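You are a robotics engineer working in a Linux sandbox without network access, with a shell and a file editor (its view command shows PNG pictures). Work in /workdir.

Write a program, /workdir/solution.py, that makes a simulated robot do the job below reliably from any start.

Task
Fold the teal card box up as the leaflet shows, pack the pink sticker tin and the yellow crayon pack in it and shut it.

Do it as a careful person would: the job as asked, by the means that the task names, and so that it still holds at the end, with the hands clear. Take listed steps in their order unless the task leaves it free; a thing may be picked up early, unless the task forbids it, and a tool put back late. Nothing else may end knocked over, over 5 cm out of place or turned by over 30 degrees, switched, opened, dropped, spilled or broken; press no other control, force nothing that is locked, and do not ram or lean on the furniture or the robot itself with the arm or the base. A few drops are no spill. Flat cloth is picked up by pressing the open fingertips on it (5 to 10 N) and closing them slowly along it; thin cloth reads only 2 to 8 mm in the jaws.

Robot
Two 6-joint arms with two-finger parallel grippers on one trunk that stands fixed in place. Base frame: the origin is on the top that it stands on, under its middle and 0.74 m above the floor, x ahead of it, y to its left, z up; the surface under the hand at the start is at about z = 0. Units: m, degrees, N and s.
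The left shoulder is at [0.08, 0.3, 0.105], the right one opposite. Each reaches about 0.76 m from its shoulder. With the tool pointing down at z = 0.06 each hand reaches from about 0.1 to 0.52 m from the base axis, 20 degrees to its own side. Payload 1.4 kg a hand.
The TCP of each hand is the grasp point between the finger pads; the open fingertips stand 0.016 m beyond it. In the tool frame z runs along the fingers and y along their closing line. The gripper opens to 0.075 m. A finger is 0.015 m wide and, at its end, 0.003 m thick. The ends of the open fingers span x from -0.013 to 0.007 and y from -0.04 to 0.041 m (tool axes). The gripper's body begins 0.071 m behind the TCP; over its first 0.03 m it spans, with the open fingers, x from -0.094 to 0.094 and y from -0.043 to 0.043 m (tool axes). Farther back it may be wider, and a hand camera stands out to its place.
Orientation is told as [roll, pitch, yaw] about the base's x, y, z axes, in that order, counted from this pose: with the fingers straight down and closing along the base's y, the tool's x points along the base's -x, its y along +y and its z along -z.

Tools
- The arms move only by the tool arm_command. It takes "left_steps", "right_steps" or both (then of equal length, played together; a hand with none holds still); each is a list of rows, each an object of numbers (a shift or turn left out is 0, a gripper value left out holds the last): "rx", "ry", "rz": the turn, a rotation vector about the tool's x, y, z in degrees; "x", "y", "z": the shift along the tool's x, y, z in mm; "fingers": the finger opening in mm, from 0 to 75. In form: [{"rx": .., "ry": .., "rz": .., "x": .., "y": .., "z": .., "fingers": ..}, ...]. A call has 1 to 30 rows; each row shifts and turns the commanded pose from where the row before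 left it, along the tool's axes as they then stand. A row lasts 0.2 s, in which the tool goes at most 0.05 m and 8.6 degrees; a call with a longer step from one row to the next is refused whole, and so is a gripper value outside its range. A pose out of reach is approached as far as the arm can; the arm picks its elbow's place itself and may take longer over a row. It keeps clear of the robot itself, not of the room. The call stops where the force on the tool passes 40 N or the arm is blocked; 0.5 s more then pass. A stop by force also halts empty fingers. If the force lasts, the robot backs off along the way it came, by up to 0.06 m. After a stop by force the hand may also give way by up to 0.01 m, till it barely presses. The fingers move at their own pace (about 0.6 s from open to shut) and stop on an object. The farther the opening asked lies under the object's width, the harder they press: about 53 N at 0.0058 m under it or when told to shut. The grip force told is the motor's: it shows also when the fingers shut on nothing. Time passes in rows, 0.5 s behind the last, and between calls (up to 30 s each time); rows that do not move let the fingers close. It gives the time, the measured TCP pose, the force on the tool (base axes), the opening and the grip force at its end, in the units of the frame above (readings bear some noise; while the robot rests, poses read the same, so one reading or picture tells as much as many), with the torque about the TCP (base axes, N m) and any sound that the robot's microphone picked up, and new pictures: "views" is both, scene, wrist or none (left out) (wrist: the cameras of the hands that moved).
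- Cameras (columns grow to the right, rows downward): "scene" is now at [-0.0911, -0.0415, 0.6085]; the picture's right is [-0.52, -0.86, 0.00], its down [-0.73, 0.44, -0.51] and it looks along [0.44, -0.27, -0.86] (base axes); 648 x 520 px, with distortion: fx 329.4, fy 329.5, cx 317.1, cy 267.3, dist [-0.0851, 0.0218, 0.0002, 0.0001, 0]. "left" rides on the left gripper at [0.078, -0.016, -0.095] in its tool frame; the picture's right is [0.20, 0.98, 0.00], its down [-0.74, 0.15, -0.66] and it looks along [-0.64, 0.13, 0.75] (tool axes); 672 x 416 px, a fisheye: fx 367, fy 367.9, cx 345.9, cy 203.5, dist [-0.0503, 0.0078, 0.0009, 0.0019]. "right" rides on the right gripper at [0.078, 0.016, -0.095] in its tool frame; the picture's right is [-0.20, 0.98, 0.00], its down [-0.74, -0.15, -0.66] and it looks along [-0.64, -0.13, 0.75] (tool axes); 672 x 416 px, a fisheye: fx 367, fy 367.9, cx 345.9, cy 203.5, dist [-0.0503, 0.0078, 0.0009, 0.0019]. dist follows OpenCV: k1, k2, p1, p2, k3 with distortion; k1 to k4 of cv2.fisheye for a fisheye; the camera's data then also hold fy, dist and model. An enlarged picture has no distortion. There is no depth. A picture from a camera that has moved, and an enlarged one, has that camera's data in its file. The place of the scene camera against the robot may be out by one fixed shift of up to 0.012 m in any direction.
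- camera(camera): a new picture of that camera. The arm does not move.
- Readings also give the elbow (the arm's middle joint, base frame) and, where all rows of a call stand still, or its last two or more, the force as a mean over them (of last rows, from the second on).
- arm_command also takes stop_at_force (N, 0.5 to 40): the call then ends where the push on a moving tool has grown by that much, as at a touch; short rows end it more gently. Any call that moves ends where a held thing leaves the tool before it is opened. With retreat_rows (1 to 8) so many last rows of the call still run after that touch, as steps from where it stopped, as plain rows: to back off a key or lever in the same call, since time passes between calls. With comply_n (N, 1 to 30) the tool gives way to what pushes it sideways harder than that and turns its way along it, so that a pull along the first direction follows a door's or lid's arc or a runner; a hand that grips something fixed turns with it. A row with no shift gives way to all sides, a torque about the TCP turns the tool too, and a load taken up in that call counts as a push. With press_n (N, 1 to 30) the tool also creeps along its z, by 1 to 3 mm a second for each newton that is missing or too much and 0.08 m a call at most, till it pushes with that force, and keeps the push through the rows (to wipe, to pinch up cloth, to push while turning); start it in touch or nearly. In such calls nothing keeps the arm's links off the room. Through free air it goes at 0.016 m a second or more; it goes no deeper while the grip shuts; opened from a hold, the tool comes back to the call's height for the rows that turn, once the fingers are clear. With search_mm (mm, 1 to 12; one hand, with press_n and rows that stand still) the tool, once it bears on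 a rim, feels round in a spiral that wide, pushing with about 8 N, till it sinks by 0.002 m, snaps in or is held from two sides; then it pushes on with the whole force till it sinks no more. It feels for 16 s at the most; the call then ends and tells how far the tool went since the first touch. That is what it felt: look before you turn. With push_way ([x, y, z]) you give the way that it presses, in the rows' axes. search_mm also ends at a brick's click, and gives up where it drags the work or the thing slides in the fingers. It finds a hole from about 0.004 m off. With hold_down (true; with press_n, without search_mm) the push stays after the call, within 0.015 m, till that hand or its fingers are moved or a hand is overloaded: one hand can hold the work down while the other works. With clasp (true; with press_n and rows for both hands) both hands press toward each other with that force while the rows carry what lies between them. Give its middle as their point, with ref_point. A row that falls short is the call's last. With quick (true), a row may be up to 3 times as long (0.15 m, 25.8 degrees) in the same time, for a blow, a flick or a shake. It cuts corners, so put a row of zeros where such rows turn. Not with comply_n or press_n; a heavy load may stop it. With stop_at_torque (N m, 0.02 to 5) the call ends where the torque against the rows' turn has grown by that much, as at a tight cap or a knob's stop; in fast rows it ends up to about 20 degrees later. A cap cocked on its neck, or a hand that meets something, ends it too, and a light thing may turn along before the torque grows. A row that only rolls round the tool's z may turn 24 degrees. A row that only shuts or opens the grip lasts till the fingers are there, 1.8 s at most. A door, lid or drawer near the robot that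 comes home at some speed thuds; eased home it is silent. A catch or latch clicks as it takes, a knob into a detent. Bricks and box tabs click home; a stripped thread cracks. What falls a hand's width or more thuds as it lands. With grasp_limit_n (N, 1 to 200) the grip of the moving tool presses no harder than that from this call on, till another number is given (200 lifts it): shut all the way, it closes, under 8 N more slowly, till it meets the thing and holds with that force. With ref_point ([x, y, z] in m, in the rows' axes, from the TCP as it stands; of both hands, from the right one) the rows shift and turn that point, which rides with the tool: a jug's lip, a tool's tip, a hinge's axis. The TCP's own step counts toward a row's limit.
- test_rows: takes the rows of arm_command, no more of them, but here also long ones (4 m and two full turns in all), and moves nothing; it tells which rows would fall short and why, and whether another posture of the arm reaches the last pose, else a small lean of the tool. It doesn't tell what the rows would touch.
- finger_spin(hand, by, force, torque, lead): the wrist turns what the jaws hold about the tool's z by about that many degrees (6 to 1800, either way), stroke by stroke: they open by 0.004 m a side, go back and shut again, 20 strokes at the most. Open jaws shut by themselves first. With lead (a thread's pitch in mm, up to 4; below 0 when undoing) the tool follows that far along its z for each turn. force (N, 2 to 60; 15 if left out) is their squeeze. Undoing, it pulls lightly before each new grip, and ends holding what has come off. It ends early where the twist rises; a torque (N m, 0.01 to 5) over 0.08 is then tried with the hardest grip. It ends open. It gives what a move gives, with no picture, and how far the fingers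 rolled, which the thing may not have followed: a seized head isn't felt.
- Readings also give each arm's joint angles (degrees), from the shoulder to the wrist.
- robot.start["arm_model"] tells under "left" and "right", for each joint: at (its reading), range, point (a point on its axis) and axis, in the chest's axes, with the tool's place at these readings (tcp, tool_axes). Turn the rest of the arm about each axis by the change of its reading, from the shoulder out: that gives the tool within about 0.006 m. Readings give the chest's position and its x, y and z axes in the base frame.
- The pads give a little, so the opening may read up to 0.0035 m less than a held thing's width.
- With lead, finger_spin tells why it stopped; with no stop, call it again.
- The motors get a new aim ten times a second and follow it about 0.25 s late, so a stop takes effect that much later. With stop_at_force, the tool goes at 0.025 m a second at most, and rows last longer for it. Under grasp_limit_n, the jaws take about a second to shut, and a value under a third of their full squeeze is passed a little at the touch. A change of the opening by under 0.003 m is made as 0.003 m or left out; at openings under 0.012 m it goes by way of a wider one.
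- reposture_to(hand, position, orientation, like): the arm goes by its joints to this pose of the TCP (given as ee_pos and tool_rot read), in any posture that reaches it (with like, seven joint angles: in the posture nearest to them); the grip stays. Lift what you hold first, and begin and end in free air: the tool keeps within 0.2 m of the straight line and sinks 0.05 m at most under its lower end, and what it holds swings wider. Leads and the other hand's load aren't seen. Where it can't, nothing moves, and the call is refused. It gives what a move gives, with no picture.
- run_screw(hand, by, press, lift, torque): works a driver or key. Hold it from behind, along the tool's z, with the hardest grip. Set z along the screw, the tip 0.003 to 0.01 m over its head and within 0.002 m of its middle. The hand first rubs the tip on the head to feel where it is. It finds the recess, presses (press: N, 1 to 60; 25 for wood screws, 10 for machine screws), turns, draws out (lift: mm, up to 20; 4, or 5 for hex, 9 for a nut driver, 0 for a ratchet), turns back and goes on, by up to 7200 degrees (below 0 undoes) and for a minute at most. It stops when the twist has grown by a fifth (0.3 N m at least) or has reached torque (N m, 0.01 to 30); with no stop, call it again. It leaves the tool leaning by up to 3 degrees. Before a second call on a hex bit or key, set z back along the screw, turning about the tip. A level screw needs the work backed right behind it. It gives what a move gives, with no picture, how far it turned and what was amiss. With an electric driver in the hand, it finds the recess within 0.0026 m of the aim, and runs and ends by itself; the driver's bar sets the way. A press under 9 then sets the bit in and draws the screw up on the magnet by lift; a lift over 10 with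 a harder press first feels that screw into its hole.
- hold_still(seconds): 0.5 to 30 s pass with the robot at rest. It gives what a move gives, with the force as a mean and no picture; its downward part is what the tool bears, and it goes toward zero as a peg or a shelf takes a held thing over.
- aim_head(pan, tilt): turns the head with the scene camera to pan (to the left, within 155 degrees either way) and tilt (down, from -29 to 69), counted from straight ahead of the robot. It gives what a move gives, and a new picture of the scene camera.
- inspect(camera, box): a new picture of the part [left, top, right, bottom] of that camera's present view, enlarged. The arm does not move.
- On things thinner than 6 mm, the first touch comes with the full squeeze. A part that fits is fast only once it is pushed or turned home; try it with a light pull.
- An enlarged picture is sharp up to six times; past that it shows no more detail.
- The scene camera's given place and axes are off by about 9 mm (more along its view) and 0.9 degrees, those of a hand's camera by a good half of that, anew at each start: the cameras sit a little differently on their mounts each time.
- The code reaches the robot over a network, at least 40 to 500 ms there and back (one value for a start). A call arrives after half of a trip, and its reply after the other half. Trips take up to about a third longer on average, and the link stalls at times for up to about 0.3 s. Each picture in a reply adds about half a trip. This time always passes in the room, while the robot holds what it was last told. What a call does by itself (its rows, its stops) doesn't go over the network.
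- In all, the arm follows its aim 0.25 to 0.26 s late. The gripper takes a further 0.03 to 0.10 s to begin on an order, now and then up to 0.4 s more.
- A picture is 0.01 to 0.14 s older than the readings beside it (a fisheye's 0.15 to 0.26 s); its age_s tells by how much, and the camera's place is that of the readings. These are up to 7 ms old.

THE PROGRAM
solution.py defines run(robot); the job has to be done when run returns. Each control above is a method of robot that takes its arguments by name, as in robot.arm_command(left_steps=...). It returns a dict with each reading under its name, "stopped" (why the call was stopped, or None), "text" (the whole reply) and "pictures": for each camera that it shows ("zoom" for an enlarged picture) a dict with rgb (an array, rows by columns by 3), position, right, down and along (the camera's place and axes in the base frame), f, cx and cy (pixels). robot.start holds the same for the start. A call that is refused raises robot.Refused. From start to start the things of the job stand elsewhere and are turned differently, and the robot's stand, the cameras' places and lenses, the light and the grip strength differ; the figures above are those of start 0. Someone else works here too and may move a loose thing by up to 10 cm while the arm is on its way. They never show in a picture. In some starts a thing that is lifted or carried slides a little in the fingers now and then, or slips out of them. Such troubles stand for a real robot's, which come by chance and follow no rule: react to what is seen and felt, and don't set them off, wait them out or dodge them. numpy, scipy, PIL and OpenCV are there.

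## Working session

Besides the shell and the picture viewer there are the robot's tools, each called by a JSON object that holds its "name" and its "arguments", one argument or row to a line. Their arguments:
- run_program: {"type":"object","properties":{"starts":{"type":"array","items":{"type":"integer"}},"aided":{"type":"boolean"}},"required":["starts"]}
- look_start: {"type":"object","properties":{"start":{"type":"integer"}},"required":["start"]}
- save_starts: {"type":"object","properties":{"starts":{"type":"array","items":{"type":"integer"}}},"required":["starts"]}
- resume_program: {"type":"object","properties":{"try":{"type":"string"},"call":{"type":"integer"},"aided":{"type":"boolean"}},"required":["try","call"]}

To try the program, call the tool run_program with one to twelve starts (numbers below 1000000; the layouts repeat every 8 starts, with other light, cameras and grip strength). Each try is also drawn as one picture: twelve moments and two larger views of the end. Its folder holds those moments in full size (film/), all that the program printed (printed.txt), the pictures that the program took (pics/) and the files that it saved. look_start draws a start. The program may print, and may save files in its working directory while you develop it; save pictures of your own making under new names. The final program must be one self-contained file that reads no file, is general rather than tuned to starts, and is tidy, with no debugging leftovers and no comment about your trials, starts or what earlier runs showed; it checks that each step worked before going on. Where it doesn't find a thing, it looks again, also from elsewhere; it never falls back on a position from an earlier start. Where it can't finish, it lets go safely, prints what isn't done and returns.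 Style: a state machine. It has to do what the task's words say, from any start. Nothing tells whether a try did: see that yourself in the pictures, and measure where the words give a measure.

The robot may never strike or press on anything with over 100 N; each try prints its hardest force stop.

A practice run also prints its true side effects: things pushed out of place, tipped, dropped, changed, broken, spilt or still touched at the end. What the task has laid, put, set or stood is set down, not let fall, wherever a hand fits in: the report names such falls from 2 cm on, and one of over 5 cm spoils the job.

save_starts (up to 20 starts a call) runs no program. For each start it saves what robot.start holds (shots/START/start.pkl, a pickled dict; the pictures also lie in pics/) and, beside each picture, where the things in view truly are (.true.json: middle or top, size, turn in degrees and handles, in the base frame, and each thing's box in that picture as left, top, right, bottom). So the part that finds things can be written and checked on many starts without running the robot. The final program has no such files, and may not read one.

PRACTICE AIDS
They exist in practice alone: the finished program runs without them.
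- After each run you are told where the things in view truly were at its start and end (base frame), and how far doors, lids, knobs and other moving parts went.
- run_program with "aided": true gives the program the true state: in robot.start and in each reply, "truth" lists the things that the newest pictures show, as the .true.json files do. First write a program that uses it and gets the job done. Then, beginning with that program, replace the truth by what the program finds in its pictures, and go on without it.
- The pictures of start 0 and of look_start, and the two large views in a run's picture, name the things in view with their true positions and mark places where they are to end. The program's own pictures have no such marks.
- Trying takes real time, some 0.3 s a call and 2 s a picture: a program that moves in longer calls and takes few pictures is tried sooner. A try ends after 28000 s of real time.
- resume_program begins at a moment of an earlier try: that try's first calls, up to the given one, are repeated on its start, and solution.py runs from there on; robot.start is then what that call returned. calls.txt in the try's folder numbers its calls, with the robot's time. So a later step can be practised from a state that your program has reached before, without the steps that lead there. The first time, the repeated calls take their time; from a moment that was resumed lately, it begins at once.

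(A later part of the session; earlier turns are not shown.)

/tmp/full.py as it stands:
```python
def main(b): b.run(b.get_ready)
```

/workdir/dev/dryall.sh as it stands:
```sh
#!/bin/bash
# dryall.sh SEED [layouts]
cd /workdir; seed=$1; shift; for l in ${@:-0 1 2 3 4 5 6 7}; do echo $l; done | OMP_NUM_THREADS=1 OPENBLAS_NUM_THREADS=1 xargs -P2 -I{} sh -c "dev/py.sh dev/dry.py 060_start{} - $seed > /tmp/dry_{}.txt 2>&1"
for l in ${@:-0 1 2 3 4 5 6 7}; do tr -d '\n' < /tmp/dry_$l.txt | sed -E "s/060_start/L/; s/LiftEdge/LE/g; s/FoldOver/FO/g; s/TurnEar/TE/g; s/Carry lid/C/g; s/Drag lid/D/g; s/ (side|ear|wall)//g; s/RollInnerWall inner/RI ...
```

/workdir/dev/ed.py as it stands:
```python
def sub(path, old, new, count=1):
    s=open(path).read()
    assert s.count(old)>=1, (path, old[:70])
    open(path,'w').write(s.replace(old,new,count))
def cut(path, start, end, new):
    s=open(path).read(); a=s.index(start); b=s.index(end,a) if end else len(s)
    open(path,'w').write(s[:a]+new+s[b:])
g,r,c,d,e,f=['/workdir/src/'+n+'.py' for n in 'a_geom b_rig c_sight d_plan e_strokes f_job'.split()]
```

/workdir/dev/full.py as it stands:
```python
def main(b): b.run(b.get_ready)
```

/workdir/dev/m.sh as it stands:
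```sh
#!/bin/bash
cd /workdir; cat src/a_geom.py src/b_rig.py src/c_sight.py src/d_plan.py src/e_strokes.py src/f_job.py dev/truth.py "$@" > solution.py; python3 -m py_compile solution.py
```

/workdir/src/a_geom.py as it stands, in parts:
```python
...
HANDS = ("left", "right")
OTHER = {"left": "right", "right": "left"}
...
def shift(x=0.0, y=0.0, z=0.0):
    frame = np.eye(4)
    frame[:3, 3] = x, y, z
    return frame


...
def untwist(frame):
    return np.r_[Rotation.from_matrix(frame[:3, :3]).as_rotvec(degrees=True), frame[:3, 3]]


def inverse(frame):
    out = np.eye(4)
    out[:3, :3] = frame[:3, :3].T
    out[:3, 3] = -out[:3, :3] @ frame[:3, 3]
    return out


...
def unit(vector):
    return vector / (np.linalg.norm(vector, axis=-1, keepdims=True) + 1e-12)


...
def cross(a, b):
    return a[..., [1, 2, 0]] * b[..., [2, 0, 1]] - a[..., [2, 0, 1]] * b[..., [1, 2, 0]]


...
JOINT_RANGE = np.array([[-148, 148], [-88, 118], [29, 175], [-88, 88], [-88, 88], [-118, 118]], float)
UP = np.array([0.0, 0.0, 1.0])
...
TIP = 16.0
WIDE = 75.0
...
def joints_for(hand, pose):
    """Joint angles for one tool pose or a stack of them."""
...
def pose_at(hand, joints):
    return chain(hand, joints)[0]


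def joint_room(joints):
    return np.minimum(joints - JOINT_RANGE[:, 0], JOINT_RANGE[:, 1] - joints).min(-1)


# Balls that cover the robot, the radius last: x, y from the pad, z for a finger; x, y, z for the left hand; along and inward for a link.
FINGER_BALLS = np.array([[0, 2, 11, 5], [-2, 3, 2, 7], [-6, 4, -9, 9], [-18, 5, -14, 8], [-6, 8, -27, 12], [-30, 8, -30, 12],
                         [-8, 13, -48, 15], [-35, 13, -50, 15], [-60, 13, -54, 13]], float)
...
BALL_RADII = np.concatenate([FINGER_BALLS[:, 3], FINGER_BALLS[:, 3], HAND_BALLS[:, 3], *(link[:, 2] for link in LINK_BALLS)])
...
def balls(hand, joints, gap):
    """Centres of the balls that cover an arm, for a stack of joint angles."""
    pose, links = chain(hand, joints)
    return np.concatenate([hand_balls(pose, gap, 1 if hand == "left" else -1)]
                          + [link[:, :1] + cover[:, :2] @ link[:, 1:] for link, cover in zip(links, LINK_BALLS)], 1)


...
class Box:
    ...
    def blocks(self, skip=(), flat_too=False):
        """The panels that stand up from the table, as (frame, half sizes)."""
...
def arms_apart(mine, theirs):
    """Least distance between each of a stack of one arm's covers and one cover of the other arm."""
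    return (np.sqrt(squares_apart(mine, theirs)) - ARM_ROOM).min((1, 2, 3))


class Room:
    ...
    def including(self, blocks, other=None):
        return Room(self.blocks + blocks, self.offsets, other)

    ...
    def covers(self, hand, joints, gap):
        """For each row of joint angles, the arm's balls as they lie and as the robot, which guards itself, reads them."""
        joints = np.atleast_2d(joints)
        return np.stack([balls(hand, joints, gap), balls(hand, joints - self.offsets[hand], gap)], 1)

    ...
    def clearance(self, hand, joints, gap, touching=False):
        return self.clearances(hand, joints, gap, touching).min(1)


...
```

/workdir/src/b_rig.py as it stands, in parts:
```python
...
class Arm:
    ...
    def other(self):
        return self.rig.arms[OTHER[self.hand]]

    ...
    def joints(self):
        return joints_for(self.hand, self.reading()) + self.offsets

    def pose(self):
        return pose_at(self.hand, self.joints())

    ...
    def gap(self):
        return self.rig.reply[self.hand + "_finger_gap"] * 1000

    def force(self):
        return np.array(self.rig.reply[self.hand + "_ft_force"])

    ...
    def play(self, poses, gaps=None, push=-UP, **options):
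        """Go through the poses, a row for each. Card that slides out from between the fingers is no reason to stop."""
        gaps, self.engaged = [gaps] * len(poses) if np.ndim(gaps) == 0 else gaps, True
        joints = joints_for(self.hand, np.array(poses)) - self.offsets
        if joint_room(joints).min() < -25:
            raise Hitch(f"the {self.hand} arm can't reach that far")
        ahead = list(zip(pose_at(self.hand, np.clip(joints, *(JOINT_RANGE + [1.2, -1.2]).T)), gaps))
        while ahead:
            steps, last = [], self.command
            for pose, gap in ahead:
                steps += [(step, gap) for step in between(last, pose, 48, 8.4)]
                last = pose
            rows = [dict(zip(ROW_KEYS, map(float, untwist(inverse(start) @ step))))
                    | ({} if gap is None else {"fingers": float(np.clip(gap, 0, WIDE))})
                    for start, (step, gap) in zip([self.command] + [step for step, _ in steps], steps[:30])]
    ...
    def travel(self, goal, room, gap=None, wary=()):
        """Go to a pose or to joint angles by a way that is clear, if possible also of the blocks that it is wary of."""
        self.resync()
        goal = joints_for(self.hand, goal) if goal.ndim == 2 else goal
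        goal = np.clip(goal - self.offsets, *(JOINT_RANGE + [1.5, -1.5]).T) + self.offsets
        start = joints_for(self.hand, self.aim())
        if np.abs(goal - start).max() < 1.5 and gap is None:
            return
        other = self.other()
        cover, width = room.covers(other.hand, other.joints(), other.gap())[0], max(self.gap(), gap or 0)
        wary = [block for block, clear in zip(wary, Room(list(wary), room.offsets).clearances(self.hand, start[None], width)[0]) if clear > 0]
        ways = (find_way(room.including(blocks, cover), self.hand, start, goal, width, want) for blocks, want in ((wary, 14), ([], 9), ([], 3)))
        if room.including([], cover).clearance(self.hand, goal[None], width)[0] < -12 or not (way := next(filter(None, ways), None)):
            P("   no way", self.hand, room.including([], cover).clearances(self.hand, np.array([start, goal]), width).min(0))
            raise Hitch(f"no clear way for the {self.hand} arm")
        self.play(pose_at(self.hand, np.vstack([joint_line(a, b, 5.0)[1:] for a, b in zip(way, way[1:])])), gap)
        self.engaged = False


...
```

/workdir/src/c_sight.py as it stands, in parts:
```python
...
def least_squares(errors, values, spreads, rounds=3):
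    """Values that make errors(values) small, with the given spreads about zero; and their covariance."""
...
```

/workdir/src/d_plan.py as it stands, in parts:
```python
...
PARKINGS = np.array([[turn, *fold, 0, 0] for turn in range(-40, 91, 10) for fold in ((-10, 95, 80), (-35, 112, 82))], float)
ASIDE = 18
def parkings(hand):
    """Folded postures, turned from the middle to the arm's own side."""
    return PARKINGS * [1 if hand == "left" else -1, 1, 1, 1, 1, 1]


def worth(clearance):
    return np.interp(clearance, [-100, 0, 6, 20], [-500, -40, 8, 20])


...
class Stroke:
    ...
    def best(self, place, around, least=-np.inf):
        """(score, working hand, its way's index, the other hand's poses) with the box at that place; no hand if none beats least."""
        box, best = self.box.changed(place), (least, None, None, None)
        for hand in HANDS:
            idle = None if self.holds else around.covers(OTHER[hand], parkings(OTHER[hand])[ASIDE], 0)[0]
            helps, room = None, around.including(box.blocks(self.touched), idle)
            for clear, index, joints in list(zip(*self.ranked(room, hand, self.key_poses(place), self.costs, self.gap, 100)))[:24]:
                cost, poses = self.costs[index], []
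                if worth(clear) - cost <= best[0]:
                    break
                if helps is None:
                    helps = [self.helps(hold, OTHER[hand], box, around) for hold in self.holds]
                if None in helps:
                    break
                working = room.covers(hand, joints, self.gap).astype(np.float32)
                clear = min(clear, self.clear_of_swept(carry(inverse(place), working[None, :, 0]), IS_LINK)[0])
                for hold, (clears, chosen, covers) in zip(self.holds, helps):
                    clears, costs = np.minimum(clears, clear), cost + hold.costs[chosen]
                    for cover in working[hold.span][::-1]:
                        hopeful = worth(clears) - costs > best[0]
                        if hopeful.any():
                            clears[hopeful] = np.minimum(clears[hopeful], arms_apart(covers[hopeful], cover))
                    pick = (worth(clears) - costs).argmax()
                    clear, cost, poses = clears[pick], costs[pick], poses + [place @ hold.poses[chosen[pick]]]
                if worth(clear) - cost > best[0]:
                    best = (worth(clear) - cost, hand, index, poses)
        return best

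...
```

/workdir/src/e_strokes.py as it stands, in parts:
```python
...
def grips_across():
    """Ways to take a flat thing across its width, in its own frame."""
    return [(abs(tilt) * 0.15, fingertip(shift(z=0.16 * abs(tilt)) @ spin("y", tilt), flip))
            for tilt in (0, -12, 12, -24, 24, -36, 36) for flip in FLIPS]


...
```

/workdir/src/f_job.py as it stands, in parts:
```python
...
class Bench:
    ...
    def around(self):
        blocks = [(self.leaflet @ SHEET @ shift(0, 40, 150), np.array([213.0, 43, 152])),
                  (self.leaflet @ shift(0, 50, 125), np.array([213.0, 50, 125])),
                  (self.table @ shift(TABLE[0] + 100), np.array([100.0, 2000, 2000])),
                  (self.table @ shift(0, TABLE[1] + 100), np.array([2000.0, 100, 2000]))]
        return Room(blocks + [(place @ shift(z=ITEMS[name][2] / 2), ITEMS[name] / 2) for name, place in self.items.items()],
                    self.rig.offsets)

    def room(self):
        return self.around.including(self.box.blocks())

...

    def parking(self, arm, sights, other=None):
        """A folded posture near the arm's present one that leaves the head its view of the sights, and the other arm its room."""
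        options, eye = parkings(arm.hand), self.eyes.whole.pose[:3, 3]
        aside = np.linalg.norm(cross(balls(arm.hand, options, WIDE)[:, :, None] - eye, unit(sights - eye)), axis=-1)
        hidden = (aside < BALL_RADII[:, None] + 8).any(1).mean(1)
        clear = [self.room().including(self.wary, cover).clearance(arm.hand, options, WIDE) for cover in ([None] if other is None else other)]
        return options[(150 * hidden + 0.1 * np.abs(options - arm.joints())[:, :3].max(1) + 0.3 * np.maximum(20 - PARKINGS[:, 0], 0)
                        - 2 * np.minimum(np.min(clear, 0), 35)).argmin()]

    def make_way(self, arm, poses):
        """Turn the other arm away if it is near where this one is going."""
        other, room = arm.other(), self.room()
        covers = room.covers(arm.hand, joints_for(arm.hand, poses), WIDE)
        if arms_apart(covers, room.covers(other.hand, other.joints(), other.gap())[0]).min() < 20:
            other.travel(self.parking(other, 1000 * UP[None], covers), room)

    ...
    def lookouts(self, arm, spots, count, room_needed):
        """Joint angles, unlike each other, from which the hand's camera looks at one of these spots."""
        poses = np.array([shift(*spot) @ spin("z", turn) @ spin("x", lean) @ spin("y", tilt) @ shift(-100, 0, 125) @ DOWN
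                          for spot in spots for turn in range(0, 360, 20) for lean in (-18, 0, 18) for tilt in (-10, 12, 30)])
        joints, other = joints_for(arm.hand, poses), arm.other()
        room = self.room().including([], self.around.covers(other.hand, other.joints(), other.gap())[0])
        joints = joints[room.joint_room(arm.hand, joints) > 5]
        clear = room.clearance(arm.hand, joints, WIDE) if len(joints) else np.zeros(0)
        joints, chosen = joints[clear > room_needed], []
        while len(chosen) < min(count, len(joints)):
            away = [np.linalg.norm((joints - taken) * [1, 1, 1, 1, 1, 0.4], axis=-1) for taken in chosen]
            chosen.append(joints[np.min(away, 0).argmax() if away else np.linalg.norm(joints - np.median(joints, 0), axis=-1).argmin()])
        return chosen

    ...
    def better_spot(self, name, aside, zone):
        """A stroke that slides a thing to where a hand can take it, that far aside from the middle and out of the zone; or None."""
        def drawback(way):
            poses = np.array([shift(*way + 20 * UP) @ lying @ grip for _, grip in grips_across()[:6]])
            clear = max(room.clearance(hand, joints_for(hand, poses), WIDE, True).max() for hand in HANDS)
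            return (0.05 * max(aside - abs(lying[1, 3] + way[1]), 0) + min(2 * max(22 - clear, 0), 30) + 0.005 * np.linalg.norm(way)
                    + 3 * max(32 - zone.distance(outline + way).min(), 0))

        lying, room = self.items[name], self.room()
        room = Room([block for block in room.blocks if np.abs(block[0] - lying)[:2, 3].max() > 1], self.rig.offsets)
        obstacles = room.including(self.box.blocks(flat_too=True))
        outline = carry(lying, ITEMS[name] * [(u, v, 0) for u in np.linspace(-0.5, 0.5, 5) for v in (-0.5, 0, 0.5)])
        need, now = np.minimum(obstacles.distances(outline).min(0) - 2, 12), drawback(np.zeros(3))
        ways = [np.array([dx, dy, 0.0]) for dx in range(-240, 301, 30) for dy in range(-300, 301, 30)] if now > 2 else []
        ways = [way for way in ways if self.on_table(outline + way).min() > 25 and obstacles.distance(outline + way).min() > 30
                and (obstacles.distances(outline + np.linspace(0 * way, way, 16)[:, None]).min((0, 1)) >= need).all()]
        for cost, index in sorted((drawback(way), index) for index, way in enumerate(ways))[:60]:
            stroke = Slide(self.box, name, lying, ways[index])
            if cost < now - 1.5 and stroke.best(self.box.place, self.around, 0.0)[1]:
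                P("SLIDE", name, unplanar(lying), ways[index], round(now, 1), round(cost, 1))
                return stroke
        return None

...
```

View /tmp/m0.png

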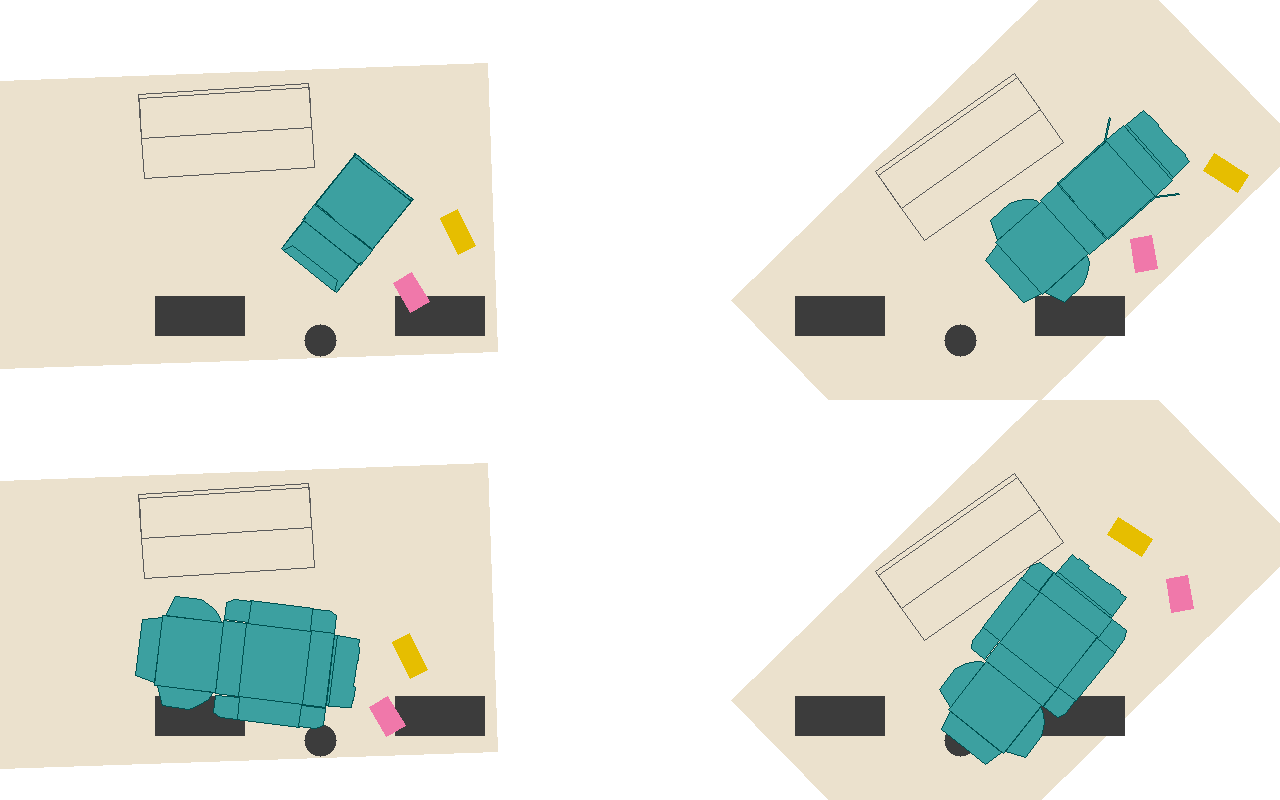

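```bash
cd /workdir; sed -n 1,14p src/a_geom.py; sed -n 96,145p src/a_geom.py; PYTHONPATH=dev python3 - <<'EOF'
from ed import *
sub(g,'''FINGER_BALLS = np.array(''','''FINGER_BALLS = np.array(''')
sub(g,'''def joint_room(joints):''','''def within_range(hand, joints):
    """These joint angles, or those within their ranges that bring the fingertips nearest to the same pose."""
    low, high = (JOINT_RANGE + [1.3, -1.3]).T
    if ((low <= joints) & (joints <= high)).all():
        return joints
    wanted = inverse(pose_at(hand, joints) @ shift(z=TIP))
    return least_squares(lambda angles: untwist(wanted @ pose_at(hand, angles) @ shift(z=TIP)) * [1.5, 1.5, 0.5, 1, 1, 1],
                         np.clip(joints, low + 0.1, high - 0.1), bounds=(low, high), max_nfev=30).x


def joint_room(joints):''')
sub(r,'''pose_at(self.hand, np.clip(joints, *(JOINT_RANGE + [1.2, -1.2]).T))''','''pose_at(self.hand, np.array([within_range(self.hand, row) for row in joints]))''')
sub(r,'''np.clip(goal - self.offsets, *(JOINT_RANGE + [1.5, -1.5]).T) + self.offsets''','''within_range(self.hand, goal - self.offsets) + self.offsets''')
sub(d,'''def worth(clearance):''','''def idle_cover(room, hand):
    """The other arm, parked out of this one's way."""
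    return room.covers(OTHER[hand], parkings(OTHER[hand])[ASIDE], 0)[0]


def worth(clearance):''')
sub(d,'''around.covers(OTHER[hand], parkings(OTHER[hand])[ASIDE], 0)[0]
            helps''','''idle_cover(around, hand)
            helps''')
sub(f,'''clear = max(room.clearance(hand, joints_for(hand, poses), WIDE, True).max() for hand in HANDS)''','''clear = max(rooms[hand].clearance(hand, joints_for(hand, poses), WIDE, True).max() for hand in HANDS)''')
sub(f,'''        obstacles = room.including(self.box.blocks(flat_too=True))
''','''        obstacles, rooms = room.including(self.box.blocks(flat_too=True)), {hand: room.including([], idle_cover(room, hand)) for hand in HANDS}
''')
EOF
dev/m.sh dev/full.py; dev/dryall.sh 0 3 7
```

```text
import collections
import contextlib
import functools
import itertools
import math
import re

import cv2
import numpy as np
from scipy.spatial import ConvexHull, cKDTree
from scipy.spatial.transform import Rotation

HANDS = ("left", "right")
OTHER = {"left": "right", "right": "left"}
def arm_plane(azimuth):
    c, s = np.cos(azimuth), np.sin(azimuth)
    return np.stack([c, s, 0 * c], -1), np.stack([-s, c, 0 * c], -1)


def joints_for(hand, pose):
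    """Joint angles for one tool pose or a stack of them."""
    x, z = pose[..., :3, 0], pose[..., :3, 2]
    wrist = pose[..., :3, 3] + pose[..., :3, :3] @ WRIST_IN_TOOL - FOOT[hand]
    azimuth = np.arctan2(wrist[..., 1], wrist[..., 0])
    out, side = arm_plane(azimuth)
    pitch = np.arctan2(dot(z, out), z[..., 2]) % (2 * np.pi)
    normal = out * np.cos(pitch)[..., None] - UP * np.sin(pitch)[..., None]
    reach = dot(wrist, out) - SHOULDER_OUT - WRIST_LINK * np.sin(pitch)
    height = wrist[..., 2] - SHOULDER_UP - WRIST_LINK * np.cos(pitch)
    elbow = np.arccos(np.clip((reach ** 2 + height ** 2 - UPPER_ARM ** 2 - FOREARM ** 2) / (2 * UPPER_ARM * FOREARM), -1, 1))
    shoulder = np.arctan2(reach, height) - np.arctan2(FOREARM * np.sin(elbow), UPPER_ARM + FOREARM * np.cos(elbow))
    return np.degrees(np.stack([azimuth, shoulder, elbow + ELBOW_BEND, pitch - shoulder - elbow - ELBOW_BEND,
                                np.arcsin(np.clip(dot(z, side), -1, 1)),
                                np.arctan2(dot(x, cross(z, normal)), dot(x, normal))], -1))


def chain(hand, joints):
    """Tool pose, and for upper arm, forearm and wrist link the root, the direction and the inward normal."""
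    q = np.radians(joints)[..., None]
    out, side = arm_plane(q[..., 0, 0])
    q2, q3, q4, q5, q6 = (q[..., i, :] for i in range(1, 6))
    root, links = FOOT[hand] + out * SHOULDER_OUT + UP * SHOULDER_UP, []
    for length, angle in (UPPER_ARM, q2), (FOREARM, q2 + q3 - ELBOW_BEND), (WRIST_LINK, q2 + q3 + q4):
        along, normal = out * np.sin(angle) + UP * np.cos(angle), out * np.cos(angle) - UP * np.sin(angle)
        links.append(np.stack([root, along, normal], -2))
        root = root + length * along
    z = along * np.cos(q5) + side * np.sin(q5)
    x = normal * np.cos(q6) + cross(z, normal) * np.sin(q6)
    pose = np.zeros(z.shape[:-1] + (4, 4))
    pose[..., :3, :3] = np.stack([x, cross(z, x), z], -1)
    pose[..., :3, 3] = root - pose[..., :3, :3] @ WRIST_IN_TOOL
    pose[..., 3, 3] = 1.0
    return pose, links


def pose_at(hand, joints):
    return chain(hand, joints)[0]


def joint_room(joints):
    return np.minimum(joints - JOINT_RANGE[:, 0], JOINT_RANGE[:, 1] - joints).min(-1)


# Balls that cover the robot, the radius last: x, y from the pad, z for a finger; x, y, z for the left hand; along and inward for a link.
L3 0s =>270,-345;Slide pack 14 r;=>269,-228;Slide tin 9 l;!HITCH make_room Traceback (most recent call last): File /workdir/solution.py, line 2178, in run state = state(step) if state == self.recover else state() ~~~~~^^ File /workdir/solution.py, line 2205, in make_room return self.make_room if any(self.rearrange(name, 360) for name in reversed(ITEMS)) else self.fold_sides ~~~^^^^^^^^^^^^^^^^^^^^^^^^^^^^^^^^^^^^^^^^^^^^^^^^^^^^^^^ File /workdir/solution.py, line 2205, in <genexpr> return self.make_room if any(self.rearrange(name, 360) for name in reversed(ITEMS)) else self.fold_sides ~~~~~~~~~~~~~~^^^^^^^^^^^ File /workdir/solution.py, line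 2132, in rearrange self.perform(stroke, self.box) ~~~~~~~~~~~~^^^^^^^^^^^^^^^^^^ File /workdir/solution.py, line 2033, in perform stroke.do(self, arm, settings, holds) ~~~~~~~~~^^^^^^^^^^^^^^^^^^^^^^^^^^^^ File /workdir/solution.py, line 1715, in do drag(arm, lying @ pose, self.way, 4) ~~~~^^^^^^^^^^^^^^^^^^^^^^^^^^^^^^^^ File /workdir/solution.py, line 1696, in drag arm.move(shift(*(way + 11 * unit(way))) @ arm.aim(), step=8, press_n=force) ~~~~~~~~^^^^^^^^^^^^^^^^^^^^^^^^^^^^^^^^^^^^^^^^^^^^^^^^^^^^^^^^^^^^^^^^^^^^^ File /workdir/solution.py, line 465, in move self.play(pose for a, b in zip(starts, poses) for pose in between(a, b, step, turn), gap, **options) ~~~~~~~~~^^^^^^^^^^^^^^^^^^^^^^^^^^^^^^^^^^^^^^^^^^^^^^^^^^^^^^^^^^^^^^^^^^^^^^^^^^^^^^^^^^^^^^^^^^^^^ File /workdir/solution.py, line 2415, in play if not n or len(poses)<=n or press_n in k or SLOW1: return _play(s,poses,gaps,**k) ~~~~~^^^^^^^^^^^^^^^^^^ File /workdir/solution.py, line 435, in play ahead = list(zip(pose_at(self.hand, np.array(within_range(self.hand, row) for row in joints)), gaps)) ~~~~~~~~~~~~^^^^^^^^^^^^^^^^ File /workdir/solution.py, line 147, in within_range return least_squares(lambda angles: untwist(wanted @ pose_at(hand, angles) @ shift(z=TIP)) * 1, 1, 0, 1, 1, 1, ~~~~~~~~~~~~~^^^^^^^^^^^^^^^^^^^^^^^^^^^^^^^^^^^^^^^^^^^^^^^^^^^^^^^^^^^^^^^^^^^^^^^^^^^^^^^^^^^^^^^^^^^^^^^^^^ np.clip(joints, low + 0, high - 0), bounds=(low, high), max_nfev=30).x ^^^^^^^^^^^^^^^^^^^^^^^^^^^^^^^^^^^^^^^^^^^^^^^^^^^^^^^^^^^^^^^^^^^^^^^^TypeError: least_squares() got an unexpected keyword argument bounds. Did you mean rounds?

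Traceback (most recent call last): File /workdir/solution.py, line 2178, in run state = state(step) if state == self.recover else state() ~~~~~^^ File /workdir/solution.py, line 2245, in turn_ears self.work(TE(self.box, name, pinch, spots), {name: rest}) ~~~~~~~~~^^^^^^^^^^^^^^^^^^^^^^^^^^^^^^^^^^^^^^^^^^^^^^^^^^^^^ File /workdir/dev/dry.py, line 53, in work LASTW:=*then,stroke;_work(self,stroke,folds,then) ~~~~~^^^^^^^^^^^^^^^^^^^^^^^^ File /workdir/solution.py, line 2148, in work if not move and not stroke.best(self.box.place, self.around, -2)1 and self.clear_way(stroke): ~~~~~~~~~~~~~~^^^^^^^^ File /workdir/solution.py, line 2141, in clear_way return move and any(self.rearrange(name, places=glide(self.box.place, move.goal, 5)) for name in items) ~~~^^^^^^^^^^^^^^^^^^^^^^^^^^^^^^^^^^^^^^^^^^^^^^^^^^^^^^^^^^^^^^^^^^^^^^^^^^^^^^^^^^^^ File /workdir/solution.py, line 2141, in <genexpr> return move and any(self.rearrange(name, places=glide(self.box.place, move.goal, 5)) for name in items) ~~~~~~~~~~~~~~^^^^^^^^^^^^^^^^^^^^^^^^^^^^^^^^^^^^^^^^^^^^^^^^^^ File /workdir/solution.py, line 2132, in rearrange self.perform(stroke, self.box) ~~~~~~~~~~~~^^^^^^^^^^^^^^^^^^ File /workdir/solution.py, line 2033, in perform stroke.do(self, arm, settings, holds) ~~~~~~~~~^^^^^^^^^^^^^^^^^^^^^^^^^^^^ File /workdir/solution.py, line 1715, in do drag(arm, lying @ pose, self.way, 4) ~~~~^^^^^^^^^^^^^^^^^^^^^^^^^^^^^^^^ File /workdir/solution.py, line 1697, in drag arm.move(shift(*(25 * UP - 11 * unit(way))) @ arm.aim(), step=8) ~~~~~~~~^^^^^^^^^^^^^^^^^^^^^^^^^^^^^^^^^^^^^^^^^^^^^^^^^^^^^^^^^^ File /workdir/solution.py, line 465, in move self.play(pose for a, b in zip(starts, poses) for pose in between(a, b, step, turn), gap, **options) ~~~~~~~~~^^^^^^^^^^^^^^^^^^^^^^^^^^^^^^^^^^^^^^^^^^^^^^^^^^^^^^^^^^^^^^^^^^^^^^^^^^^^^^^^^^^^^^^^^^^^^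 File /workdir/solution.py, line 2415, in play if not n or len(poses)<=n or press_n in k or SLOW1: return _play(s,poses,gaps,**k) ~~~~~^^^^^^^^^^^^^^^^^^ File /workdir/solution.py, line 435, in play ahead = list(zip(pose_at(self.hand, np.array(within_range(self.hand, row) for row in joints)), gaps)) ~~~~~~~~~~~~^^^^^^^^^^^^^^^^ File /workdir/solution.py, line 147, in within_range return least_squares(lambda angles: untwist(wanted @ pose_at(hand, angles) @ shift(z=TIP)) * 1, 1, 0, 1, 1, 1, ~~~~~~~~~~~~~^^^^^^^^^^^^^^^^^^^^^^^^^^^^^^^^^^^^^^^^^^^^^^^^^^^^^^^^^^^^^^^^^^^^^^^^^^^^^^^^^^^^^^^^^^^^^^^^^^ np.clip(joints, low + 0, high - 0), bounds=(low, high), max_nfev=30).x ^^^^^^^^^^^^^^^^^^^^^^^^^^^^^^^^^^^^^^^^^^^^^^^^^^^^^^^^^^^^^^^^^^^^^^^^TypeError: least_squares() got an unexpected keyword argument bounds. Did you mean rounds?During handling of the above exception, another exception occurred:Traceback (most recent call last): File /workdir/dev/dry.py, line 55, in <module> t0=time.time();b.run(getattr(b,sys.argv4) if len(sys.argv)>4 else b.make_room) ~~~~~^^^^^^^^^^^^^^^^^^^^^^^^^^^^^^^^^^^^^^^^^^^^^^^^^^^^^^^^^^^^ File /workdir/solution.py, line 2184, in run return self.give_up(step) ~~~~~~~~~~~~^^^^^^ File /workdir/solution.py, line 2194, in give_up self.let_go() ~~~~~~~~~~~^^ File /workdir/solution.py, line 2053, in let_go arm.back_off(np.clip(125 - arm.pose()2, 3, 45, 80)) ~~~~~~~~~~~~^^^^^^^^^^^^^^^^^^^^^^^^^^^^^^^^^^^^^^^^^ File /workdir/solution.py, line 475, in back_off self.move(self.aim() @ shift(z=-distance), step=15) ~~~~~~~~~^^^^^^^^^^^^^^^^^^^^^^^^^^^^^^^^^^^^^^^^^^^^ File /workdir/solution.py, line 465, in move self.play(pose for a, b in zip(starts, poses) for pose in between(a, b, step, turn), gap, **options) ~~~~~~~~~^^^^^^^^^^^^^^^^^^^^^^^^^^^^^^^^^^^^^^^^^^^^^^^^^^^^^^^^^^^^^^^^^^^^^^^^^^^^^^^^^^^^^^^^^^^^^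 File /workdir/solution.py, line 2415, in play if not n or len(poses)<=n or press_n in k or SLOW1: return _play(s,poses,gaps,**k) ~~~~~^^^^^^^^^^^^^^^^^^ File /workdir/solution.py, line 435, in play ahead = list(zip(pose_at(self.hand, np.array(within_range(self.hand, row) for row in joints)), gaps)) ~~~~~~~~~~~~^^^^^^^^^^^^^^^^ File /workdir/solution.py, line 147, in within_range return least_squares(lambda angles: untwist(wanted @ pose_at(hand, angles) @ shift(z=TIP)) * 1, 1, 0, 1, 1, 1, ~~~~~~~~~~~~~^^^^^^^^^^^^^^^^^^^^^^^^^^^^^^^^^^^^^^^^^^^^^^^^^^^^^^^^^^^^^^^^^^^^^^^^^^^^^^^^^^^^^^^^^^^^^^^^^^ np.clip(joints, low + 0, high - 0), bounds=(low, high), max_nfev=30).x ^^^^^^^^^^^^^^^^^^^^^^^^^^^^^^^^^^^^^^^^^^^^^^^^^^^^^^^^^^^^^^^^^^^^^^^^TypeError: least_squares() got an unexpected keyword argument bounds. Did you mean rounds?
```

```bash
cd /workdir; grep -n -A12 "^def least_squares" src/c_sight.py; PYTHONPATH=dev python3 - <<'EOF'
from ed import *
sub(g,'from scipy.spatial import Conv','from scipy import optimize\nfrom scipy.spatial import Conv')
sub(g,'''    return least_squares(lambda angles: untwist(wanted @ pose_at(hand, angles) @ shift(z=TIP)) * [1.5, 1.5, 0.5, 1, 1, 1],
                         np.clip''','''    return optimize.least_squares(lambda angles: untwist(wanted @ pose_at(hand, angles) @ shift(z=TIP)) * [1.5, 1.5, 0.5, 1, 1, 1],
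                                  np.clip''')
EOF
sed -i 's/; echo; echo; done/ | cut -c1-900; echo; done/' dev/dryall.sh
dev/m.sh dev/full.py; dev/dryall.sh 0 3 7; cat dev/truth.py | cut -c1-220
```

```text
213:def least_squares(errors, values, spreads, rounds=3):
214-    """Values that make errors(values) small, with the given spreads about zero; and their covariance."""
215-    prior = np.diag(1 / np.asarray(spreads, float) ** 2)
216-    for _ in range(rounds):
217-        now = errors(values)
218-        slopes = np.stack([errors(values + 0.01 * step) - now for step in np.eye(len(values))], 1) / 0.01
219-        weighted = slopes.T / (1 + (now / 1.5) ** 2)
220-        covariance = np.linalg.inv(weighted @ slopes + prior)
221-        values = values - covariance @ (weighted @ now + prior @ values)
222-    return values, covariance
223-
224-
225-def align(view, model, spreads, reaches, among=NAMES):
L3 85s =>270,-345;Slide pack 14 r;=>269,-228;Slide tin 9 l;=>509,-288;Slide tin 14 r;=>509,-348;Slide tin 14 r;LE r 20 l;FO r 13 l;->249,-7,43;C 20 l;LE l 20 l;FO l 18 r;TE r back 19 l;TE l back 9 r;LE inner 19 r;TE r front 12 l;TE l front 17 r;->210,82,-5;C 20 l;FO inner 14 r;->230,170,4;C 20 l;RIW 9 r;->275,84,23;C 20 l;LE r w 17 l;FO r w 16 l;->392,-159,33;C 20 r;LE l w 20 l;FO l w 13 r;LE lid flap 18 r;FO lid flap 17 l;->344,-105,51;C 20 r;LiftLid 11 r;PushLid 9 l;Pack tin 7 r;Pack pack 9 r;->284,-79,41;C 20 r;TuckFlap 8 l;PressLid 20 r

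L7 32s LE r 19 r;FO r 7 l;->270,-281,51;C 20 r;LE l 14 r;FO l 12 r;->251,-221,52;C 20 r;TE r back 17 l;->373,-372,43;=>215,-459;Slide tin 14 r;->373,-372,43;=>418,-665;Slide pack 14 r;->373,-372,43;C 20 r;TE l back 16 r;LE inner 19 r;TE r front 12 r;TE l front 16 r;->214,-186,41;C 20 r;FO inner 7 r;->192,-131,82;C 20 r;RIW 9 r;->292,-231,50;C 20 r;LE r w 19 r;FO r w 18 l;->151,-54,19;C 20 r;->151,-20,29;C 19 l;->158,-49,90;C 18 r;! no way left  26 28 48 94 602 784 173 325 176 205 273 321. 173 175 177 214 63. 51 36. -22;!HITCH crease_lid_parts no clear way for the left arm


np.set_printoptions(precision=1,suppress=True,linewidth=170)
import pickle, time, traceback
OFF={'left':np.array([1.52,0.82,0.05,2.93,0.81,1.5]),'right':np.array([0.27,0.7,-0.1,0.26,-1.92,-1.97])}
TXT=open('out.txt','w'); T0=time.time(); LIMIT=[75]
def P(*a): print(*a,file=TXT,flush=True)
GAUGE=[np.eye(4)]; TRUTH={}; LAST={}; SNAPS=[]; LOOKS=[]
FRESH=set()
def note(r):
    if r.get('pictures'): FRESH.clear(); FRESH.update(t['name'] for t in r.get('truth') or [])
    for t in r.get('truth') or []: TRUTH[t['name']]=t
    for k,v in r.items():
        if 'sound' in k or 'hear' in k or 'micro' in k: P('SOUND',k,v)
_ask=Rig.ask
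def ask(s,c,**k):
    r=_ask(s,c,**k); note(r)
    if r.get('stopped') and 'left the tool' not in r['stopped']:
        P('STOPPED call',s.calls+1,r['stopped'],{a:v for a,v in r.items() if any(w in a for w in('joint','ft_force','ee_pos'))})
    if r.get('pictures'):
        pics={c:p|dict(rgb=cv2.imencode('.png',p['rgb'],[cv2.IMWRITE_PNG_COMPRESSION,1])[1]) for c,p in r['pictures'].items()}
        with open('snaps2.pkl','ab') as f: pickle.dump((pics,{a:v for a,v in s.reply.items() if a not in('pictures','truth','text','arm_model')}|dict(call=s.calls+1),dict(TRUTH)),f)
    if time.time()-T0>LIMIT[0]*60: LIMIT[0]=1e9; raise Stuck('dev time limit')
    return r
Rig.ask=ask
def true_box():
    t=TRUTH['teal card box']; x,y=np.array(t['centre'][:2])*1000; yaw=t['yaw']
    for n in('lid','back wall'):
        u=TRUTH.get('teal card box '+n)
        if u and 'axis' in u and abs(TRUTH.get('teal card box back wall',{}).get('now',0))<3:
            d=np.array(u['centre'][:2])*1000-[x,y]; y2=math.degrees(math.atan2(-d[0],d[1]))
            if abs(y2-yaw)<0.8: yaw=y2; break
    return Box(planar(x,y,yaw),{n:TRUTH['teal card box '+n]['now'] for n in PANELS if 'teal card box '+n in TRUTH})
def true_things():
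    t=TRUTH.get('card box leaflet',dict(centre=[0.515,-0.027,0.133],yaw=-98)); L=planar(t['centre'][0]*1000,t['centre'][1]*1000,t['yaw'])
    out=[(L@shift(0,-96,0)@spin('x',-22)@shift(0,60,143),np.array([210,60,143.]))]
    for n in('pink sticker tin','yellow crayon pack'):
        if n in TRUTH:
            t=TRUTH[n]; out.append((shift(*np.array(t['centre'])*1000)@spin('z',t['yaw']),np.array(t['size'])*500))
    return out
def show(arm,tag='',frame=None):
    if 'teal card box' not in TRUTH or QUIET[0]: return
    h=arm.hand; r=arm.rig.reply; b=TRUTH['teal card box']; F=inverse(GAUGE[0]@true_box().place if frame is None else frame); N=arm.pose(); A=arm.aim()
    P('  ',tag,h[0],'tip',carry(F@N,[0,0,TIP]),'lag',F[:3,:3]@(carry(N,[0,0,TIP])-carry(A,[0,0,TIP])),'F',F[:3,:3]@r[h+'_ft_force'],'gap %.1f'%arm.gap(),'box',*[int(1000*c) for c in b['centre'][:2]],'%.0f'%b['yaw'],b['ti
        ' '.join('%s=%.0f'%(''.join(w[0] for w in n[14:].split()),t['now']) for n,t in TRUTH.items() if 'now' in t and abs(t['now'])>1.5 and (tag=='SET' or abs(t['now']-LAST.get(n,0))>1.5)))
    if tag=='SET': LAST.update({n:t['now'] for n,t in TRUTH.items() if 'now' in t})
def zoom(rig,pt,w=70):
    c=rig.ask('camera',camera='scene')['pictures']['scene']; d=np.array(pt)/1000-c['position']
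    a,e=(d@c['right'])/(d@c['along']),(d@c['down'])/(d@c['along']); k=c['dist']; r2=a*a+e*e; q=1+k[0]*r2+k[1]*r2*r2
    u=np.clip(c['cx']+c['f']*a*q,w,648-w); v=np.clip(c['cy']+c['f']*e*q,w*.8,520-w*.8)
    rig.ask('inspect',camera='scene',box=[int(u-w),int(v-w*.8),int(u+w),int(v+w*.8)])
def compare(box,tag=''):
    if 'teal card box' not in TRUTH: return
    t=true_box(); GAUGE[0]=box.place@inverse(t.place); ab=lambda n:''.join(w[0] for w in n.split())
    P('  ',tag,'at',unplanar(t.place).round(0),'err',unplanar(box.place)-unplanar(t.place),' '.join('%s%+.0f'%(ab(n),box.folds[n]-t.folds[n]) for n in CREASES if 'teal card box '+n in FRESH and abs(box.folds[n]-t.folds[n
      ' '.join('%s=%.0f'%(ab(n),t.folds[n]) for n in CREASES if abs(t.folds[n]-LAST.get('teal card box '+n,0))>2.5),'| STATE',CALLS[0],'%dm'%((time.time()-T0)/60))
    LAST.update({n:t['now'] for n,t in TRUTH.items() if 'now' in t})
_ask2=Rig.ask
def ask2(s,c,**k):
    r=_ask2(s,c,**k); s.calls+=1; CALLS[0]=s.calls; return r
Rig.ask=ask2; Rig.calls=0
STATE=None; CALLS=[0]; QUIET=[0]
def state(b,tag=''):
    d=dict(head=b.eyes.head_error,mounts=b.eyes.mounts,offsets=b.eyes.offsets,box=(b.box.place,b.box.folds),leaflet=b.leaflet,table=b.table,items=b.items,packed=b.packed,loose=b.loose,calls=b.rig.calls)
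    pickle.dump(d,open('state_%d.pkl'%b.rig.calls,'wb'))
    t=TRUTH.get('card box leaflet')
    if t:
        now=np.r_[np.array(t['centre'][:2])*1000,t['yaw']]
        if np.abs(now-LAST.setdefault('leaflet',now)).max()>1.5: P('LEAFLET MOVED',now-LAST['leaflet']); LAST['leaflet']=now
_look=Bench.look
def look(b,*a,**k): _look(b,*a,**k); state(b)
Bench.look=look
_gr=Job.get_ready
def get_ready(b):
    r=_gr(b); P(*b.eyes.debug); t=TRUTH.get('card box leaflet'); P('leaflet',unplanar(b.leaflet),t and (t['centre'],t['yaw']),'table',unplanar(b.table))
    compare(b.box,'ready'); state(b); return r
Job.get_ready=get_ready
def begin(robot):
    rig=Rig(robot); b=Job(rig); note(robot.start)
    if STATE:
        import base64; d=pickle.loads(base64.b64decode(STATE)); e=b.eyes; e.head_error,e.mounts,e.offsets=d['head'],d['mounts'],d['offsets']; e.forget()
        b.box=Box(*d['box']); b.leaflet,b.table,b.items=d['leaflet'],d['table'] if 'table' in d else planar(310,-60,1),d['items']; e.leaflet=b.leaflet; b.loose=d.get('loose',CREASES); b.packed=d.get('packed',{}); rig.cal
    return b
def run(robot):
    try: main(begin(robot))
    except Exception: P(traceback.format_exc())
    P('END cpu %.0f s'%time.process_time())
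    pickle.dump([(c,[(g.place,g.folds) for g in gs],m,l,p) for c,gs,m,l,p in LOOKS],open('looks.pkl','wb'))
SLOW=[0,None]
_play=Arm.play
def play(s,poses,gaps=None,**k):
    n=SLOW[0]
    if not n or len(poses)<=n or 'press_n' in k or SLOW[1]: return _play(s,poses,gaps,**k)
    for i in range(0,len(poses),n):
        _play(s,poses[i:i+n],gaps if np.ndim(gaps)==0 else gaps[i:i+n],**k); show(s,'  .%d'%i)
Arm.play=play
_travel=Arm.travel
def travel(s,*a,**k):
    SLOW[1]='travel'
    try: _travel(s,*a,**k)
    finally: SLOW[1]=None
Arm.travel=travel
def fine(b,tag):
    r=b.rig.reply
    P(tag,' '.join('%s=%.1f'%(''.join(w[0] for w in n[14:].split()),t['now']) for n,t in TRUTH.items() if 'now' in t and abs(t['now'])>1.5),'FL',r['left_ft_force'],'FR',r['right_ft_force'],'gap %.1f %.1f'%(r['left_finger
```

```bash
cd /workdir; PYTHONPATH=dev python3 - <<'EOF'
from ed import *
cut(f,'    def parking(self','    def make_way','''    def parking(self, arm, sights, coming=()):
        """A folded posture near the arm's present one that leaves the head its view of the sights, and the other arm its room."""
        options, eye, room = parkings(arm.hand), self.eyes.whole.pose[:3, 3], self.room()
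        aside = np.linalg.norm(cross(balls(arm.hand, options, WIDE)[:, :, None] - eye, unit(sights - eye)), axis=-1)
        hidden = (aside < BALL_RADII[:, None] + 8).any(1).mean(1)
        covers = room.covers(arm.hand, options, WIDE)
        clear = [room.including(self.wary).clearance(arm.hand, options, WIDE), 4 * arms_apart(covers, arm.other().cover(room)),
                 *(arms_apart(covers, cover) for cover in coming)]
        return options[(150 * hidden + 0.1 * np.abs(options - arm.joints())[:, :3].max(1) + 0.3 * np.maximum(20 - PARKINGS[:, 0], 0)
                        - 2 * np.minimum(np.min(clear, 0), 35)).argmin()]

''')
sub(f,'arms_apart(covers, room.covers(other.hand, other.joints(), other.gap())[0])','arms_apart(covers, other.cover(room))')
sub(f,'''        joints, other = joints_for(arm.hand, poses), arm.other()
        room = self.room().including([], self.around.covers(other.hand, other.joints(), other.gap())[0])
''','''        joints, room = joints_for(arm.hand, poses), self.room().including([], arm.other().cover(self.around))
''')
sub(r,'''        other = self.other()
        cover, width = room.covers(other.hand, other.joints(), other.gap())[0], max(self.gap(), gap or 0)
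''','''        cover, width = self.other().cover(room), max(self.gap(), gap or 0)
''')
sub(r,'''    def force(self):''','''    def cover(self, room):
        return room.covers(self.hand, self.joints(), self.gap())[0]

    def force(self):''')
EOF
sed -i 's/ | cut -c1-900; echo; done/ | cut -c1-1100; echo; done/' dev/dryall.sh
dev/m.sh dev/full.py; dev/dryall.sh 1 | sed -E 's/ [0-9]+ ([lr]);/\1;/g'
```

```text
L0 16s LE rr;FO rr;->300,4,-23;Cr;LE lr;FO ll;->283,36,-23;Cl;TE r backl;TE l backl;LE innerl;TE r frontr;TE l frontr;FO innerr;RIWr;->259,42,17;Cl;LE r wl;FO r wl;->256,13,-21;Cl;LE l wl;FO l wl;LE lid flapl;FO lid flapl;LiftLidl;PushLidl;Pack tinr;Pack packr;TuckFlapl;PressLid 20 l

L1 54s =>303,-367;Slide packr;=>220,-245;Slide tinl;=>460,-305;Slide tinr;=>460,-365;Slide tinr;LE rl;FO rl;LE ll;FO lr;TE r backl;->240,377,-11;Cl;TE l backl;->222,230,-11;Cl;LE innerl;TE r frontl;->238,144,0;Cl;TE l frontr;FO innerr;RIWr;->235,-32,9;Cl;LE r wl;FO r wl;->397,-122,60;Cr;LE l wl;FO l wr;LE lid flapr;FO lid flapl;->356,-95,49;Cr;LiftLidr;PushLidl;Pack tinr;Pack packr;->357,-93,39;Cr;TuckFlapl;PressLid 20 r

L2 63s =>249,-381;Slide packr;=>277,-287;Slide tinr;=>279,-381;Slide packr;LE rl;FO rl;->253,32,50;Cl;LE ll;FO lr;TE r backl;TE l backr;LE innerr;TE r frontl;TE l frontr;->191,126,0;Cl;FO innerr;->226,189,11;Cl;RIWr;->303,-78,31;Cl;LE r wl;FO r wl;->424,-77,62;Cr;LE l wl;FO l wr;LE lid flapl;FO lid flapl;LiftLidr;->383,-50,62;Cr;PushLidl;Pack tinr;Pack packr;->324,-48,11;Cr;TuckFlapl;PressLid 20 r

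L3 57s =>270,-345;Slide packr;=>269,-228;Slide tinl;=>509,-288;Slide tinr;=>509,-348;Slide tinr;LE rl;FO rl;->249,-7,43;Cl;LE ll;FO lr;TE r backl;->288,-34,43;Cl;TE l backr;LE innerr;->262,-35,24;Cr;TE r frontr;TE l frontr;FO innerr;->259,-33,34;Cr;RIWr;->299,-63,34;Cr;LE r wl;FO r wl;->380,-123,55;Cr;LE l wl;FO l wr;LE lid flapl;FO lid flapl;LiftLidr;PushLidl;Pack tinr;Pack packr;->319,-65,45;Cr;TuckFlapl;PressLid 20 r

L4 73s =>315,-350;Slide packr;=>441,-279;Slide tinr;=>471,-369;Slide tinr;LE rl;FO rl;->245,-6,47;Cl;LE ll;FO lr;TE r backl;TE l backr;LE innerr;TE r frontl;TE l frontr;->224,206,-1;Cl;FO innerr;->238,180,8;Cl;RIWr;->256,-87,29;Cl;LE r wl;FO r wl;->397,-177,50;Cr;LE l wl;FO l wr;LE lid flapr;FO lid flapl;->336,-149,59;Cr;LiftLidr;->337,-147,48;Cr;PushLidl;Pack tinr;Pack packr;->317,-117,38;Cr;TuckFlapl;PressLid 20 r

L5 32s =>72,-516;Slide tinr;LE rr;FO rr;->232,42,32;Cr;LE ll;FO lr;TE r backl;->252,15,12;Cl;TE l backl;LE innerr;TE r frontr;TE l frontr;FO innerr;->286,77,-6;Cl;RIWr;->284,50,23;Cl;LE r wl;FO r wl;->245,21,-25;Cl;LE l wl;FO l wl;LE lid flapl;FO lid flapl;LiftLidl;->202,-8,-25;Cl;PushLidl;Pack tinr;Pack packr;TuckFlapl;PressLid 20 l

L6 21s LE rr;FO rr;->268,61,-8;Cr;LE ll;FO lr;->250,64,-7;Cl;TE r backl;->245,8,-6;Cl;TE l backl;LE innerl;TE r frontr;TE l frontr;FO innerr;->243,101,-6;Cl;RIWr;->245,41,14;Cl;LE r wl;FO r wl;->262,9,-16;Cl;LE l wl;FO l wl;LE lid flapl;FO lid flapl;LiftLidl;PushLidl;Pack tinr;Pack packr;TuckFlapl;PressLid 20 l

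L7 46s LE rr;FO rl;->270,-281,51;Cr;LE lr;FO lr;->248,-218,52;Cr;TE r backl;->382,-370,42;=>395,-639;Slide tinr;->382,-370,42;=>568,-575;Slide packr;->382,-370,42;Cr;TE l backr;LE innerr;TE r frontr;TE l frontr;->219,-190,43;Cr;FO innerr;->180,-129,84;Cr;RIWr;->300,-252,53;Cr;LE r wr;FO r wl;->422,-370,32;Cr;LE l wr;FO l wr;LE lid flapr;FO lid flapl;->260,-163,52;Cr;LiftLidl;->235,-160,14;Cr;PushLidl;Pack tinr;=>508,-515;Slide packr;Pack pack -12 None;!HITCH pack no hand can reach
```

```bash
cd /workdir; PYTHONPATH=dev python3 - <<'EOF'
from ed import *
sub(f,'''shift(*way + 20 * UP) @ lying @ grip for _, grip in grips_across()[:6]])
            clear = max(rooms[hand].clearance(hand, joints_for(hand, poses), WIDE, True).max() for hand in HANDS)''','''shift(*way + height * UP) @ lying @ grip for height in (20, 70) for _, grip in grips_across()[:6]])
            clear = max(rooms[hand].clearance(hand, joints_for(hand, poses), WIDE, True).reshape(2, -1).min(0).max() for hand in HANDS)''')
EOF
dev/m.sh dev/full.py; dev/dryall.sh 1 3 7 | sed -E 's/ [0-9]+ ([lr]);/\1;/g'; cat dev/oo.sh dev/l.sh; sed -i 's/LIMIT=\[75\]/LIMIT=[70]/' dev/truth.py; dev/m.sh dev/full.py
```

```text
L3 65s =>270,-345;Slide packr;=>269,-228;Slide tinl;=>509,-288;Slide tinr;=>509,-348;Slide tinr;LE rl;FO rl;->249,-7,43;Cl;LE ll;FO lr;TE r backl;->288,-34,43;Cl;TE l backr;LE innerr;->262,-35,24;Cr;TE r frontr;TE l frontr;FO innerr;->259,-33,34;Cr;RIWr;->299,-63,34;Cr;LE r wl;FO r wl;->380,-123,55;Cr;LE l wl;FO l wr;LE lid flapl;FO lid flapl;LiftLidr;PushLidl;Pack tinr;Pack packr;->319,-65,45;Cr;TuckFlapl;PressLid 20 r

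L7 61s LE rr;FO rl;->270,-281,51;Cr;LE lr;FO lr;->248,-218,52;Cr;TE r backl;->382,-370,42;=>395,-639;Slide tinr;->382,-370,42;=>568,-575;Slide packr;->382,-370,42;Cr;TE l backr;LE innerr;TE r frontr;TE l frontr;->219,-190,43;Cr;FO innerr;->180,-129,84;Cr;RIWr;->300,-252,53;Cr;LE r wr;FO r wl;->422,-370,32;Cr;LE l wr;FO l wr;LE lid flapr;FO lid flapl;->260,-163,52;Cr;LiftLidl;->235,-160,14;Cr;PushLidl;=>395,-609;Slide tinr;Pack tinr;=>478,-485;Slide packr;Pack packr;->246,-170,14;Cr;TuckFlapl;PressLid 20 r

#!/bin/bash
# oo.sh RUNNUM [width] [extra regex to drop] : short logs of a batch
cd /workdir; for d in runs/$1_start*; do echo "== $d"; grep -v -E "^   (${3:-hold|gripped|back|round|pinch|roll|over|error|landed|hooked}|  \.)|^(mount|solve|leaflet|pink|yellow)|^    |^  File|^Traceback" $d/out.txt | sed -E 's/array|np.float64//g; s/ at \[/ [/; s/\| STATE/S/; s/ err \[[^]]*\]//; s/ +/ /g; s/\[ /[/g; s/\. / /g; s/\.\]/]/g; s/ call [0-9]+//; s/stopped in row/row/; s/the force on the tool passed its limit at//; s/\(the readings.*//' | cut -c1-${2:-150}; done
#!/bin/bash
# l.sh RUN [width]: the whole log, compact
cd /workdir; cat runs/$1_start*/out.txt | grep -v "^    [a-z~^]" | sed -E 's/array|np.float64//g; s/ +/ /g; s/\[ /[/g' | cut -c1-${2:-170}
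```

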